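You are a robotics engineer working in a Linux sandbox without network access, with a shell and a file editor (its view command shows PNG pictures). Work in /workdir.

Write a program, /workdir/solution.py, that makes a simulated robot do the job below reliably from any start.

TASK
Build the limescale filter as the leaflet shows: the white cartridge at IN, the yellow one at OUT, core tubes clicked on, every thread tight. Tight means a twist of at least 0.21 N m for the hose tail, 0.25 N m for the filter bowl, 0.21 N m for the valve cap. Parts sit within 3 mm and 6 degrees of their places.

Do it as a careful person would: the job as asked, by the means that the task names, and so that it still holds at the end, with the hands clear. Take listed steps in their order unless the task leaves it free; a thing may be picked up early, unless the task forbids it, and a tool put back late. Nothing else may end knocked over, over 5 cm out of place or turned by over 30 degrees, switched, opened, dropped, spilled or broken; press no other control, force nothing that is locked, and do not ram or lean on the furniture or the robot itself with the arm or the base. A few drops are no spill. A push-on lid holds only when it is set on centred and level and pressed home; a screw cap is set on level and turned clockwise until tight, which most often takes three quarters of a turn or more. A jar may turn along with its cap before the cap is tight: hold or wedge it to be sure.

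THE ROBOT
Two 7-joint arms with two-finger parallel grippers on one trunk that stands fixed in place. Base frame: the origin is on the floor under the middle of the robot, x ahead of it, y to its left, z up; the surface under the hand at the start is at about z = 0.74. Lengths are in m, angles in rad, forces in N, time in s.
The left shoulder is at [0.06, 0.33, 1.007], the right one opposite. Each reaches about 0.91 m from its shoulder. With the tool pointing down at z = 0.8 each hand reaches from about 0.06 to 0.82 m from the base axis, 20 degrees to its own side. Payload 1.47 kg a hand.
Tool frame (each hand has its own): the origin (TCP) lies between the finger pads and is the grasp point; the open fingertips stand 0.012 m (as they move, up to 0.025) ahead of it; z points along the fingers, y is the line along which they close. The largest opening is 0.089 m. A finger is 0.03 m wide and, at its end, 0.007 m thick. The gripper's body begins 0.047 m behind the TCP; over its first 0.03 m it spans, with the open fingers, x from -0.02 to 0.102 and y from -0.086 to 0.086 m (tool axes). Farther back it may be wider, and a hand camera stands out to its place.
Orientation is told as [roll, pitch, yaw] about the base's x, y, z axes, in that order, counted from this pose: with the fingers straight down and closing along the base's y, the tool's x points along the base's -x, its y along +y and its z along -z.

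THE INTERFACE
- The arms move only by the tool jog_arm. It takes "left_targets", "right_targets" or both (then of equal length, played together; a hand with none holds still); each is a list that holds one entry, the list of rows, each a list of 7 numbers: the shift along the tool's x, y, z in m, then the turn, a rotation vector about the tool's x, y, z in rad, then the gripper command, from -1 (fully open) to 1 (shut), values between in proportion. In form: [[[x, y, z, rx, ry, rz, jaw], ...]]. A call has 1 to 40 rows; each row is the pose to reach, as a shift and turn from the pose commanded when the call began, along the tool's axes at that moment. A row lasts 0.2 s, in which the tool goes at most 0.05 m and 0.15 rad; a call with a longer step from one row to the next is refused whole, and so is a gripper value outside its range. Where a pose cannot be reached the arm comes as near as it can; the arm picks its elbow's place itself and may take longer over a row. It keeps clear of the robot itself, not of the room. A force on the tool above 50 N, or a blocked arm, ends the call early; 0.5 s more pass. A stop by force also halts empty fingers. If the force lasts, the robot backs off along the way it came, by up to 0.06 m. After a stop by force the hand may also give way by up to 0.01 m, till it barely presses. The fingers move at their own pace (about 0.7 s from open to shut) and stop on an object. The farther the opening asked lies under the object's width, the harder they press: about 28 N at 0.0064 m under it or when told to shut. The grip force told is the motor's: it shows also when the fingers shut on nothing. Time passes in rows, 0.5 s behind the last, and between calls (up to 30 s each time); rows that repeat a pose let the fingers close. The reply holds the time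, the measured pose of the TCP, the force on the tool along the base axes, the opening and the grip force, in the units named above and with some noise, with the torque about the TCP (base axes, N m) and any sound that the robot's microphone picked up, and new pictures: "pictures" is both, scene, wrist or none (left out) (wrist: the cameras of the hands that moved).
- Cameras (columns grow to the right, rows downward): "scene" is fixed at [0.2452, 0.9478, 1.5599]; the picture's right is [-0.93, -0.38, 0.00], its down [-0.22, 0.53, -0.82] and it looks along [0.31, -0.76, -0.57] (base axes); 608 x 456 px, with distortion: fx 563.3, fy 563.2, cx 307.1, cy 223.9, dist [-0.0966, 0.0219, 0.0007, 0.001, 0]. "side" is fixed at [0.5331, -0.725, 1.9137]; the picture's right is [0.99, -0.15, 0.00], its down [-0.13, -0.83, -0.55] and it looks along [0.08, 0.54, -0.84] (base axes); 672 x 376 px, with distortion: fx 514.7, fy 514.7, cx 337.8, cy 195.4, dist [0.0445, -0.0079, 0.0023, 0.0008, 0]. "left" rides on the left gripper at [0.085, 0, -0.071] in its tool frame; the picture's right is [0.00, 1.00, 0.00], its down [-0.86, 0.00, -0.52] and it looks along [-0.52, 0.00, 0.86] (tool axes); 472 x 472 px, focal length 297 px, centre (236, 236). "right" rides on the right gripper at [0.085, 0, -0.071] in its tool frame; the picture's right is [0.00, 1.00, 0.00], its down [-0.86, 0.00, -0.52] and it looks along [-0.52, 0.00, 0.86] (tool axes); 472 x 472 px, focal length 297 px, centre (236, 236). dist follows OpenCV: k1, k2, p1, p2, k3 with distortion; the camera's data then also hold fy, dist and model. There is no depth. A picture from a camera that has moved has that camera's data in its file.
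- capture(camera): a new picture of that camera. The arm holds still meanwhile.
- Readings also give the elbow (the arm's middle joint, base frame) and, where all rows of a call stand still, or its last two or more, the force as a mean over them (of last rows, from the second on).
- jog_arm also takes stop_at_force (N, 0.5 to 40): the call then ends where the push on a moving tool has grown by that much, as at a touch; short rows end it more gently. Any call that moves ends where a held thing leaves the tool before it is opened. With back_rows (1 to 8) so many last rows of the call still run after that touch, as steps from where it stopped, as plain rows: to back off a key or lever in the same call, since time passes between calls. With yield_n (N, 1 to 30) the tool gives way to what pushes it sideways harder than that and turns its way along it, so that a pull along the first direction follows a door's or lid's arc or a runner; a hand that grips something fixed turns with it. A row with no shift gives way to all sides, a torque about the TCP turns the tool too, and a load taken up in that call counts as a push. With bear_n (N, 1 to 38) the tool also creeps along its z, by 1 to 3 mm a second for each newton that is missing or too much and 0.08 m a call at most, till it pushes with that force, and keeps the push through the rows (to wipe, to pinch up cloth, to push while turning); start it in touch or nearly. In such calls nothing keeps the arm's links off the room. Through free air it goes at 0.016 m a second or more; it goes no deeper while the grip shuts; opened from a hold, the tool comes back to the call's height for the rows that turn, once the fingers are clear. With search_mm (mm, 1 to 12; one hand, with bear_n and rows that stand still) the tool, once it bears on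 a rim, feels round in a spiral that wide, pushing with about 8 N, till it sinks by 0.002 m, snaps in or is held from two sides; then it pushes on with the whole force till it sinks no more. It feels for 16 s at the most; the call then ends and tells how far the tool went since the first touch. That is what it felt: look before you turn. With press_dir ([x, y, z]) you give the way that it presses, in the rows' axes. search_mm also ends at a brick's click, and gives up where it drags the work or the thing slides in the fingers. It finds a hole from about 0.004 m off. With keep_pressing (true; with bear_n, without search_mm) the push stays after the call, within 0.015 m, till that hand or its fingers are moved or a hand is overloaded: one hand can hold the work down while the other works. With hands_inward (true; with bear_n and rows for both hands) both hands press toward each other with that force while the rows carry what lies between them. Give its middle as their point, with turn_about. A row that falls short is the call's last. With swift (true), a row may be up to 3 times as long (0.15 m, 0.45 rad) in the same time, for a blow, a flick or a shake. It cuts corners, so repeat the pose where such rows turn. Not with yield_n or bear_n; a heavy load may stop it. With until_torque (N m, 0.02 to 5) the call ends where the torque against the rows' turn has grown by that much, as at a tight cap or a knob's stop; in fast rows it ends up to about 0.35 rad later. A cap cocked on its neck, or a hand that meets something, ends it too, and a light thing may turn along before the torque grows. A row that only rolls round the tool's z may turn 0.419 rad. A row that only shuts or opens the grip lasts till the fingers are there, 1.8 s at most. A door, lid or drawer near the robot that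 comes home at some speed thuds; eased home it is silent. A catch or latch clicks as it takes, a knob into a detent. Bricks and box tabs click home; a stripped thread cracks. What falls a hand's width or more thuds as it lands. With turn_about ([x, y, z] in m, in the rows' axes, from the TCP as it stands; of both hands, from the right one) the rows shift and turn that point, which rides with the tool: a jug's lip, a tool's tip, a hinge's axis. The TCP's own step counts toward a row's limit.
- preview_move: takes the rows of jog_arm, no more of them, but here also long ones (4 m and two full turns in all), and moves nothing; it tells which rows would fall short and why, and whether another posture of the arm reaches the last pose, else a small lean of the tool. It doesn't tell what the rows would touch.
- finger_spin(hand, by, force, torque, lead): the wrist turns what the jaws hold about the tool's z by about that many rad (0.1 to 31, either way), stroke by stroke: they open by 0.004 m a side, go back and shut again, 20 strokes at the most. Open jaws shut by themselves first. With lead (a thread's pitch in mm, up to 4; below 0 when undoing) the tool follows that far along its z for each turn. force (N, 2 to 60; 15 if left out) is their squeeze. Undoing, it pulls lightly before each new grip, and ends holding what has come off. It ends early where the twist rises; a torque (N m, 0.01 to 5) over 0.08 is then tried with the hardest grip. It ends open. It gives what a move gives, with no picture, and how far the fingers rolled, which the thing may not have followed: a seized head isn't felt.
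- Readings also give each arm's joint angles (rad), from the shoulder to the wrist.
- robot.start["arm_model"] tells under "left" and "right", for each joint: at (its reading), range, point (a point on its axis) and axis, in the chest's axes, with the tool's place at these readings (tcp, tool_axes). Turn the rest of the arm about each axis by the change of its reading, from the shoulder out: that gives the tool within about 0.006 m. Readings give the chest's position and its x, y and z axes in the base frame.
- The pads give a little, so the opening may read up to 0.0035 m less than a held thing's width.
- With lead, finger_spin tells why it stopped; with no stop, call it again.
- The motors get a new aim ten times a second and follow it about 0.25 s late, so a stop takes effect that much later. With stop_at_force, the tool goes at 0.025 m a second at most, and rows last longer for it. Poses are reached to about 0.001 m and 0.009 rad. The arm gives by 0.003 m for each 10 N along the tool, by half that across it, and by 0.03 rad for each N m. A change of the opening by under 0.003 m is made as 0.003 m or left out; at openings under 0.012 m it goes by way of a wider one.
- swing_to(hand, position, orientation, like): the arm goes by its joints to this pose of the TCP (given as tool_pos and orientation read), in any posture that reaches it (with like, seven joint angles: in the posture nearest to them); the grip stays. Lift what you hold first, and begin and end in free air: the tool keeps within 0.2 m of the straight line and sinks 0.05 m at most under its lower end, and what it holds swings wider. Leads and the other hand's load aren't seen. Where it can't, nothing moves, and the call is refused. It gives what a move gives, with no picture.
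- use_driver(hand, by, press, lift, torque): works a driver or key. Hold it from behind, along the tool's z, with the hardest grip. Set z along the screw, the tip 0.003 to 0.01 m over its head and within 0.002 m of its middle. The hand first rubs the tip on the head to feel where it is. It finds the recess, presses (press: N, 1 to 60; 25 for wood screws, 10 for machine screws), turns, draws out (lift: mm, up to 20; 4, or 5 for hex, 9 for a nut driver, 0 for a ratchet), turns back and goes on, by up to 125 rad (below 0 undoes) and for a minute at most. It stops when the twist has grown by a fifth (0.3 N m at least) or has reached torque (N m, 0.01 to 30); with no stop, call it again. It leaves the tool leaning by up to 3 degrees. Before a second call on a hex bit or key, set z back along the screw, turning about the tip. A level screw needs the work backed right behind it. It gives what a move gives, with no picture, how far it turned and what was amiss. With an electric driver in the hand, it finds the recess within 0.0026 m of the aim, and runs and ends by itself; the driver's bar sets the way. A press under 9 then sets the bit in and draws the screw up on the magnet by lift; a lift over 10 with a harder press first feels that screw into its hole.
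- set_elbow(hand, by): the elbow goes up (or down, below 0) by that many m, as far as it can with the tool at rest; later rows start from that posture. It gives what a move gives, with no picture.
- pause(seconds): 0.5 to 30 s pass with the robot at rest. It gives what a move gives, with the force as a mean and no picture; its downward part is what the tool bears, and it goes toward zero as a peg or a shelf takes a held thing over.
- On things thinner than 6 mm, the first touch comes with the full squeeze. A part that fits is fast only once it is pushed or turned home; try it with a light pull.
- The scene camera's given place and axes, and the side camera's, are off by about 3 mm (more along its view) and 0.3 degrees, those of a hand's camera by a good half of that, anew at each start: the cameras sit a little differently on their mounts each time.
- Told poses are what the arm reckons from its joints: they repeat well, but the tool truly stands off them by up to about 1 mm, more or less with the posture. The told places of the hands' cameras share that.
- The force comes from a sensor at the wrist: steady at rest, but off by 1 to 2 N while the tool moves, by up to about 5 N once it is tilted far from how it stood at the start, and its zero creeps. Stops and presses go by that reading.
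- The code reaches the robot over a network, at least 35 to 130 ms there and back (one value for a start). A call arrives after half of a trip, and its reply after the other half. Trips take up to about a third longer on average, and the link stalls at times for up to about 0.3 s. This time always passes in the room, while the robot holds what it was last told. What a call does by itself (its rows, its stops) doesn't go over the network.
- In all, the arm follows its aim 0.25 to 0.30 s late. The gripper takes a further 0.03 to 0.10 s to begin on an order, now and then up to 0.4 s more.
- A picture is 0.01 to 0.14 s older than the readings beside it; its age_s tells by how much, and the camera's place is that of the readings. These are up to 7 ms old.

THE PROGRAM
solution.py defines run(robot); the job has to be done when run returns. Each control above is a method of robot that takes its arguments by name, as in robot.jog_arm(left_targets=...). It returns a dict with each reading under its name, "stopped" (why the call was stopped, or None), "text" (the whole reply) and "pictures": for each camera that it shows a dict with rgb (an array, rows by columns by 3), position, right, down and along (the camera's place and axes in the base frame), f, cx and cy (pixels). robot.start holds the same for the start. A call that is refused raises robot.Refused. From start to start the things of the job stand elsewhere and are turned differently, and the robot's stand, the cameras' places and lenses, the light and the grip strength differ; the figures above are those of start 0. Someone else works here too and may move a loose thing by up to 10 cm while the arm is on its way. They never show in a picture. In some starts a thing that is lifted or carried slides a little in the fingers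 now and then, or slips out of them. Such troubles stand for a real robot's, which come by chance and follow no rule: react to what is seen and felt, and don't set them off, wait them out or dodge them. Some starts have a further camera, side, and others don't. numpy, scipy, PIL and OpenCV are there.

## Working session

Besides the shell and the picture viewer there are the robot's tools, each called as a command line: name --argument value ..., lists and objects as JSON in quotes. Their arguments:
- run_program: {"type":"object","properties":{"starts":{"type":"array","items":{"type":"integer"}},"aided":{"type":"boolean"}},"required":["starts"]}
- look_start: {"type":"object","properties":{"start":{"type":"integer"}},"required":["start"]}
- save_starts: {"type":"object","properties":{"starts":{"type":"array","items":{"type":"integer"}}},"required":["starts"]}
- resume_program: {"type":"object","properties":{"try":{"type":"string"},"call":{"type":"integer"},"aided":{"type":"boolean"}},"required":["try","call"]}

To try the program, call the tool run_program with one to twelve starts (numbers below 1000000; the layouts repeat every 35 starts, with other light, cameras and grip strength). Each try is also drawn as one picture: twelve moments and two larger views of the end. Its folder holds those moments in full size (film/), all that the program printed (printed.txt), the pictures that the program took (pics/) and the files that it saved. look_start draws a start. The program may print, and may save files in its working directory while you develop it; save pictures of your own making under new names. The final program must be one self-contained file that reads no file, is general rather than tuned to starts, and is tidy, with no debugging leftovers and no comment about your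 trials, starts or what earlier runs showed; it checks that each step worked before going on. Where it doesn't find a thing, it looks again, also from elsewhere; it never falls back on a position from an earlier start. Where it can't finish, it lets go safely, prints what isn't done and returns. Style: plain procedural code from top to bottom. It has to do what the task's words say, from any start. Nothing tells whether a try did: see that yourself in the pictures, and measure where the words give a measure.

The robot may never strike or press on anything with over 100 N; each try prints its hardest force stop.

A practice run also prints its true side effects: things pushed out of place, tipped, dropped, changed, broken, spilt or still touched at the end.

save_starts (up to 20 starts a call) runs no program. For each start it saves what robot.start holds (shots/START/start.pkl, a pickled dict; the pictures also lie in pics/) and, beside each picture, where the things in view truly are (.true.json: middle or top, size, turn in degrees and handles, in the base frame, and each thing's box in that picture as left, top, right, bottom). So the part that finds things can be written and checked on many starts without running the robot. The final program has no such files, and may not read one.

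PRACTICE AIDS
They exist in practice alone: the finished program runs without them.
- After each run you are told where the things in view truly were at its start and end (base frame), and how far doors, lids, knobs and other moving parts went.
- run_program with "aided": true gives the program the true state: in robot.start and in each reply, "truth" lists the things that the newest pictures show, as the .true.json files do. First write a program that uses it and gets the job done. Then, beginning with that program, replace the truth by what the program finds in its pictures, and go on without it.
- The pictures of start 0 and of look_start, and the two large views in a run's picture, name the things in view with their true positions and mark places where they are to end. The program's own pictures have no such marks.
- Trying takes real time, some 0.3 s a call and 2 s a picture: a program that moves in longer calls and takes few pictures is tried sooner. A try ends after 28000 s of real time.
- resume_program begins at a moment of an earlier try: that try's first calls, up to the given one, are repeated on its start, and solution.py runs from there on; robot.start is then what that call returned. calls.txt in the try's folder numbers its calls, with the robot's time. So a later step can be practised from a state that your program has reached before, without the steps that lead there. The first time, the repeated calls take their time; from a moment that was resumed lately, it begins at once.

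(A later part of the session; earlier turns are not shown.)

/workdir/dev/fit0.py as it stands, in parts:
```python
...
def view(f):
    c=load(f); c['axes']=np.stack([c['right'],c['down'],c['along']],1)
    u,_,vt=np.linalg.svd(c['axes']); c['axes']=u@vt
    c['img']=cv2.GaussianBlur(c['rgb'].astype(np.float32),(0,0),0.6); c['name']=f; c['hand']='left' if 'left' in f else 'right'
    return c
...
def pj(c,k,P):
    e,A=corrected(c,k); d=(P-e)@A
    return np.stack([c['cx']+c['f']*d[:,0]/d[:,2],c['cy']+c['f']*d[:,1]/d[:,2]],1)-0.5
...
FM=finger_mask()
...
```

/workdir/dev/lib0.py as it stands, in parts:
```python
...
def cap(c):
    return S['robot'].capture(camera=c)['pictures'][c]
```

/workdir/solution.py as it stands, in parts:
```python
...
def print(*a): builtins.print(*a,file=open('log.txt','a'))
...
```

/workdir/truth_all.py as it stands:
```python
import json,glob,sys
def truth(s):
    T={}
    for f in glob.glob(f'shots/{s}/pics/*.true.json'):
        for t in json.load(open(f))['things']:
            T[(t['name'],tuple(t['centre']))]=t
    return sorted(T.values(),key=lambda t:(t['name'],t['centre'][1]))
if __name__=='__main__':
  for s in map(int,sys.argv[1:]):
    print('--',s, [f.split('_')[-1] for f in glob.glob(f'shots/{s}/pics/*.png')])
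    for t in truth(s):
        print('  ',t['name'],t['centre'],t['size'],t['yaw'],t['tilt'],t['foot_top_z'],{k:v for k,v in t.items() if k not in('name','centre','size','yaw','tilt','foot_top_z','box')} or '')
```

```bash
cd /workdir
cd dev; cat > data.py <<'E'
import sys,glob,os; sys.path.insert(0,'/workdir'); 
import numpy as np, json
os.chdir('/workdir')
from truth_all import truth
KIND={'mesh strainer':'strainer','bowl gasket':'gasket','string cartridge':'white','crystal cartridge':'yellow','centring ring':'ring','bypass valve':'valve','hose tail':'tail','core tube':'tube','filter bowl':'bowl','filter head':'head'}
def parts(start):
    out=[]
    for t in truth(start%35):
        k=KIND[t['name']]; y=np.radians(t['yaw']); ti=np.radians(t['tilt'] if k!='ring' else 0)
        u=np.array([np.cos(y)*np.sin(ti),np.sin(y)*np.sin(ti),np.cos(ti)])
        out.append(dict(kind=k,mid=np.array(t['centre']),axis=u,base=np.array(t['centre'])-u*t['size'][2]/2,yaw=y,tilt=t['tilt']))
    return out
RUNS=sorted(glob.glob('/workdir/runs/00[56]_start*'))
def startof(d): return int(d.split('start')[-1])
def wrist(d): return sorted(f for f in glob.glob(d+'/pics/*.png') if f.endswith(('left.png','right.png')))
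E
cat > colstat.py <<'E'
from fit0 import *
from data import *
import collections
SP={'strainer':[('otop',0,.005,.023,.023),('oside',.008,.008,.019,.022),('mesh',.0075,.0075,.004,.014)],'valve':[('vtop',0,.004,.024,.024),('vside',.006,.006,.005,.02)],'gasket':[('gasket',.0245,.026,.004,.004)],'white':[('wtop',.011,.014,.064,.064),('wside',.017,.017,.02,.055)],'yellow':[('ytop',.011,.014,.064,.064),('yside',.017,.017,.02,.055)],'ring':[('ring',.011,.017,.012,.012)],'tail':[('tail',.0155,.0155,.004,.02)],'tube':[('tube',.007,.007,.055,.07)],'bowl':[('collar',.027,.027,.004,.01),('glass',.025,.025,.03,.06)]}
C=collections.defaultdict(list); rng=np.random.default_rng(0)
for d in RUNS:
    P=parts(startof(d)); g=[p for p in P if p['kind']=='gasket'][0]['mid']
    for f in wrist(d)[2:]:
        c=view(f); e=c['position']
        def add(n,Q):
            if len(Q)==0: return
            uv=pj(c,np.zeros(6),Q).round().astype(int); uv=uv[(uv.min(1)>=0)&(uv.max(1)<472)&((Q-e)@c['along']>0.05)]; uv=uv[FM[uv[:,1],uv[:,0]]==0]
            if len(uv)>8: C[n].append(c['rgb'][uv[:,1],uv[:,0]])
        for p in P:
            if p['kind']=='head':
                R=Rot.from_euler('z',p['yaw']).as_matrix(); add('head',np.c_[rng.uniform(-.08,.08,60),rng.uniform(-.035,-.028,60),np.zeros(60)+.0066]@R.T+p['mid']); continue
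            if np.linalg.norm(p['mid']-e)>0.42: continue
            u=p['axis']; w=e-p['base']; w-=w@u*u; w/=np.linalg.norm(w); v=np.cross(u,w)
            for n,r0,r1,h0,h1 in SP[p['kind']]:
                if h0==h1 and u[2]<0.9: continue
                a=rng.uniform(-1,1,40)*(np.pi if h0==h1 else 0.7); r=rng.uniform(r0,r1,40); h=rng.uniform(h0,h1,40)
                if h0!=h1 and abs((e-p['mid'])@u)/np.linalg.norm(e-p['mid'])>0.9: continue
                add(n,p['base']+h[:,None]*u+(r*np.cos(a))[:,None]*w+(r*np.sin(a))[:,None]*v)
        add('table',np.c_[rng.uniform(.33,g[0]-.18,300),rng.uniform(-.4,.5,300),np.zeros(300)+.74])
        add('mat',np.c_[rng.uniform(-.14,-.06,200)+g[0],rng.uniform(-.02,.6,200)+g[1],np.zeros(200)+.747])
        add('edge',np.c_[np.zeros(200)-.1575+g[0],rng.uniform(-.02,.6,200)+g[1],np.zeros(200)+.747])
for n,l in C.items():
    m=np.array([np.median(a,0) for a in l]).astype(np.float32); h=cv2.cvtColor(m[None]/255,cv2.COLOR_RGB2HSV)[0]; h[:,0]=(h[:,0]+60)%360-60
    q=[2,10,50,90,98]; print(f'{n:7s}',len(l),'H',np.percentile(h[:,0],q).round(0),'S',np.percentile(h[:,1],q).round(2),'V',np.percentile(h[:,2],q).round(2))
import pickle; pickle.dump(dict(C),open('/tmp/col.pkl','wb'))
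W=Image.new('RGB',(1500,24*len(C)))
from PIL import ImageDraw
for i,(n,l) in enumerate(C.items()):
    idx=rng.permutation(len(l))[:144]; row=np.hstack([np.resize(l[j],(6*3,3)).reshape(6,3,3) for j in idx]); im=Image.fromarray(row).resize((int(row.shape[1]*3.3),22),Image.NEAREST); W.paste(im,(60,24*i)); ImageDraw.Draw(W).text((2,24*i+5),n)
W.save('/workdir/pics/m.png')
E
python3 colstat.py
```

```text
vtop    78 H [-1. -1.  2.  6. 56.] S [0.18 0.4  0.75 0.81 0.87] V [0.61 0.7  0.88 0.99 1.  ]
ring    78 H [ 96. 101. 109. 116. 125.] S [0.19 0.31 0.45 0.53 0.63] V [0.41 0.64 0.83 0.91 0.98]
tube    113 H [ 27.  30.  39.  69. 146.] S [0.   0.04 0.12 0.21 0.23] V [0.6  0.65 0.8  0.96 1.  ]
head    163 H [214. 215. 219. 223. 233.] S [0.32 0.49 0.65 0.75 0.79] V [0.37 0.41 0.67 0.82 0.86]
tail    170 H [18. 26. 38. 47. 84.] S [0.22 0.4  0.77 0.92 0.99] V [0.06 0.11 0.59 0.81 0.92]
otop    177 H [22. 24. 37. 42. 46.] S [0.26 0.52 0.74 0.87 0.91] V [0.72 0.81 0.96 1.   1.  ]
oside   148 H [  4.  16.  23.  46. 108.] S [0.19 0.29 0.78 0.91 1.  ] V [0.09 0.13 0.43 0.83 0.95]
mesh    151 H [-20.  12.  34.  99. 240.] S [0.03 0.11 0.27 0.44 0.56] V [0.03 0.06 0.12 0.4  0.65]
table   128 H [ 74.  86. 102. 125. 144.] S [0.16 0.19 0.23 0.27 0.3 ] V [0.42 0.5  0.64 0.77 0.8 ]
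mat     212 H [-14.  14.  25.  43. 210.] S [0.02 0.06 0.14 0.23 0.25] V [0.19 0.23 0.3  0.35 0.38]
edge    143 H [ 40.  46.  77. 120. 139.] S [0.16 0.2  0.26 0.47 0.58] V [0.3  0.34 0.56 0.77 0.95]
vside   68 H [-1.  0.  2.  5. 47.] S [0.27 0.69 0.94 0.97 0.98] V [0.13 0.18 0.31 0.69 0.81]
gasket  73 H [ 5.  6.  8. 11. 11.] S [0.63 0.68 0.72 0.81 0.86] V [0.49 0.65 0.83 0.97 0.99]
ytop    60 H [32. 36. 42. 50. 55.] S [0.09 0.23 0.51 0.66 0.75] V [0.61 0.75 0.92 1.   1.  ]
yside   66 H [25. 28. 33. 38. 44.] S [0.4  0.6  0.72 0.87 0.92] V [0.14 0.2  0.36 0.76 0.91]
collar  114 H [ 57. 193. 220. 232. 234.] S [0.07 0.25 0.72 0.92 0.99] V [0.02 0.04 0.49 0.79 0.84]
glass   112 H [ 83. 122. 198. 210. 218.] S [0.02 0.05 0.17 0.27 0.37] V [0.2  0.28 0.57 0.72 0.92]
wtop    63 H [  2.  31.  50. 131. 216.] S [0.   0.01 0.06 0.14 0.24] V [0.69 0.81 0.96 1.   1.  ]
wside   68 H [26. 29. 35. 43. 54.] S [0.1  0.13 0.26 0.33 0.36] V [0.37 0.45 0.59 0.73 0.81]
```

View /workdir/pics/m.png

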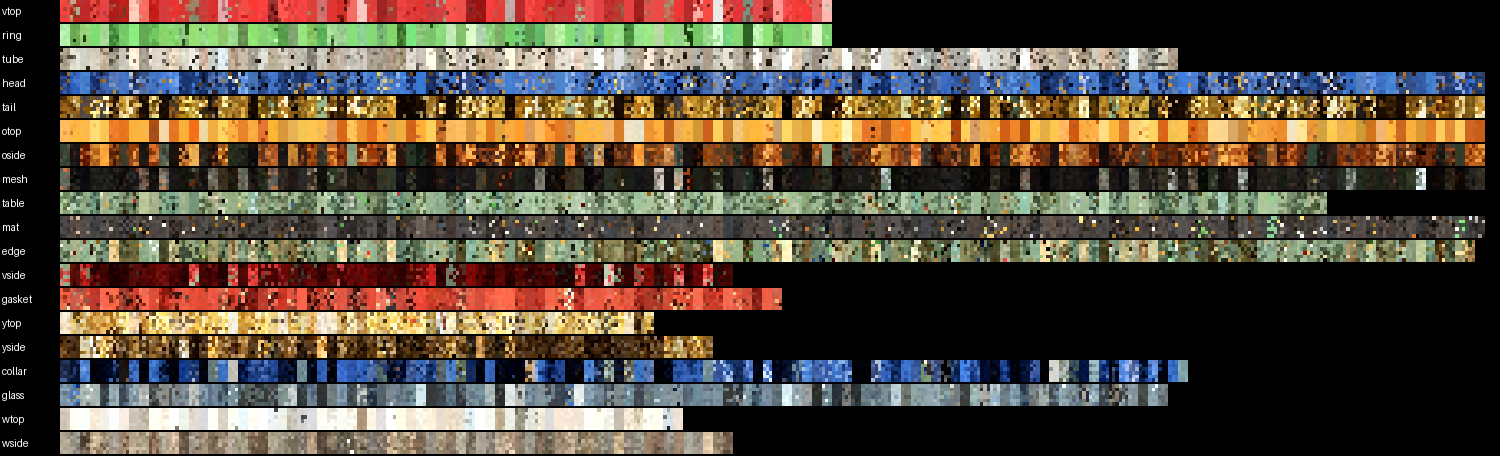

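```bash
cd /workdir; ls; ls dev runs; cat dev/lib0.py; tail -60 runs/006_start58/log.txt | cut -c1-600
```

```text
dev
pics
runs
shots
solution.py
start0
truth_all.py
dev:
colstat.py
data.py
fit0.py
headfit.py
k0.npy
lib0.py
mont.py
partfit.py
vis0.py

runs:
003_start0
004_start0
005_start10
005_start24
005_start3
005_start4
006_start37
006_start40
006_start41
006_start43
006_start47
006_start50
006_start51
006_start58
006_start60
006_start63
006_start66
006_start67
import numpy as np, json, pickle
from scipy.spatial.transform import Rotation as Rot
R0=np.diag([-1.,1.,-1.])
S={}
def rpy(r=0,p=0,y=0): return Rot.from_euler('xyz',[r,p,y]).as_matrix()@R0
def note(r):
    S['r']=r; return r
def pose(h):
    r=S['r']; return np.array(r[h+'_tool_pos']), rpy(*r[h+'_orientation'])
def jawcmd(gap): return float(np.clip(1-2*gap/0.089,-1,1))
def rows_to(h,p,R,jaw,step=0.045,turn=0.14,hold=0):
    p0,Ra=pose(h)
    d=Ra.T@(np.array(p)-p0); rv=Rot.from_matrix(Ra.T@R).as_rotvec()
    n=int(max(1,np.ceil(np.linalg.norm(d)/step),np.ceil(np.linalg.norm(rv)/turn)))
    rows=[[*(d*k/n),*(rv*k/n),jaw] for k in range(1,n+1)]
    return [[float(v) for v in r] for r in rows+[rows[-1]]*hold]
def move(h,p=None,R=None,gap=None,step=0.045,turn=0.14,hold=0,**kw):
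    p0,Ra=pose(h)
    if p is None:p=p0
    if R is None:R=Ra
    if gap is not None: S['jaw',h]=jawcmd(gap)
    while True:
        rows=rows_to(h,p,R,S.get(('jaw',h),-1.),step,turn,hold)
        r=note(S['robot'].jog_arm(**{h+'_targets':[rows[:40]]},**kw))
        if len(rows)<=40 or r['stopped']: break
    return r
def show(h,tag=''):
    r=S['r']; print(tag,'t',r['clock'],h,r[h+'_tool_pos'],r[h+'_orientation'],'F',r[h+'_contact_force'],'T',r[h+'_torque'],'gap',r[h+'_finger_gap'],r[h+'_gripper_force'],'stop',r['stopped'])
def init(robot):
    S.clear(); S['robot']=robot; note(robot.start)
    for h in('left','right'):
        if robot.start[h+'_gripper_force']>5: S['jaw',h]=1.
        else: S['jaw',h]=jawcmd(robot.start[h+'_finger_gap'])
def cap(c):
    return S['robot'].capture(camera=c)['pictures'][c]
/workdir/runs/006_start58 True 1798191114.2491543
real 3.7 clock 1.9 None [0.4494, 0.1699, 0.9995] -2.117 [0.4503, -0.08, 0.9996] -2.52
real 4.0 clock 4.1 None [0.4506, 0.4205, 1.0002] -2.208 [0.4499, -0.3097, 1.0004] -2.496
real 4.0 clock 6.2 None [0.6795, 0.4187, 1.0006] -2.435 [0.6804, -0.3108, 0.9987] -2.595
real 4.5 clock 8.2 None [0.6611, 0.17, 1.0013] -2.419 [0.6605, -0.0804, 1.0004] -2.452
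real 3.7 clock 11.3 None [0.7009, 0.1321, 0.929] -2.353 [0.3503, -0.4504, 0.9997] -2.1
cap 1.7
real 3.3 clock 14.5 None [0.701, 0.1328, 0.9308] -0.876 [0.3503, -0.4503, 0.9998] -2.1
cap 1.1
real 3.0 clock 17.7 None [0.7009, 0.1317, 0.9297] 0.6 [0.3504, -0.4503, 0.9998] -2.101
cap 1.9
real 4.9 clock 22.2 None [0.349, 0.4485, 1.0015] -1.742 [0.5005, -0.3003, 0.9999] -2.232
real 5.2 clock 26.7 None [0.3506, 0.451, 0.9998] -1.747 [0.6048, 0.0659, 0.9298] -2.573
cap 1.6
real 3.1 clock 29.9 None [0.3496, 0.4497, 0.9998] -1.745 [0.608, 0.0643, 0.9292] -1.154
cap 1.4
real 3.9 clock 33.1 None [0.3506, 0.4495, 1.0007] -1.751 [0.6075, 0.0644, 0.9307] 0.271
cap 1.9
arrive [-0.6  0.4 -0.3] [ 0. -6.  2.]
pause [-0.5  0.4 -0.1] [ 0. -6. -3.]
pause [-0.5  0.4  0. ] [ 0. -6. -3.]
pause [-0.5  0.4  0. ] [ 0. -6. -3.]
zero [-0.5  0.4 -0.1] [ 0. -6. -3.]
zero [-0.5  0.4 -0.1] [ 0. -6. -3.]
zero [-0.5  0.4 -0.1] [ 0. -6. -3.]
corr [-0.2  0.5  0.3] [ 0.  4. -3.]
corr [ 0.1 -0.8  0.3] [ 0.  4. -3.]
corr [-0.3  0.4 -0.9] [ 0. -4.  5.]
corr [ 0.8 -0.4  0.5] [-5.  0.  2.]
corr [-0.8 -0.3 -0.6] [-5.  0.  2.]
rel [-1.1 -0.2 -0.4] [-3. -1.  2.]
rel [-0.5 -0.2 -0.3] [-3. -1.  2.]
rel [-1.1 -0.2 -0.4] [-3. -1.  2.]
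rel [-0.5 -0.4  0. ] [-3. -1.  2.]
down [-1.   0.  -0.1] [-5.  0.  2.]
down [-1.   0.1  0.1] [-5.  0.  2.]
down [-0.9  0.2 -0.2] [-5.  0.  2.]
downf [-0.6  0.4  0.3] [-5.  0.  2.]
downf [-1.1  0.3 -0.2] [-5.  0.  2.]
{'stopped': None, 'text': 'every row is in reach', 'every row is in reach': '', 'truth': [{'name': 'filter head', 'centre': [0.701, 0.132, 0.772], 'size': [0.29, 0.108, 0.05], 'yaw': -90.0, 'tilt': 0, 'foot_top_z': [0.747, 0.797]}, {'name': 'mesh strainer', 'centre': [0.544, 0.132, 0.758], 'size': [0.016, 0.016, 0.023], 'yaw': -134.0, 'tilt': 0, 'foot_top_z': [0.747, 0.77]}, {'name': 'bowl gasket', 'centre': [0.69, 0.432, 0.757], 'size': [0.056, 0.056, 0.004], 'yaw': -90.0, 'tilt': 0, 'foot_top_z': [0.755, 0.759]}, {'name': 'string cartridge', 'centre': [0.755, -0.174, 0.779], 'size': [0.035, 
{'stopped': None, 'text': 'right hand would fall short: row 2, 3 (row 2: the arm is stretched; short by 0.079 m and 0.0 rad; another posture of the arm reaches the last pose)', 'right hand would fall short': 'row 2, 3 (row 2: the arm is stretched; short by 0.079 m and 0.0 rad; another posture of the arm reaches the last pose)', 'truth': [{'name': 'filter head', 'centre': [0.701, 0.132, 0.772], 'size': [0.29, 0.108, 0.05], 'yaw': -90.0, 'tilt': 0, 'foot_top_z': [0.747, 0.797]}, {'name': 'mesh strainer', 'centre': [0.544, 0.132, 0.758], 'size': [0.016, 0.016, 0.023], 'yaw': -134.0, 'tilt': 0, 'f
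1798191196.0938754
```

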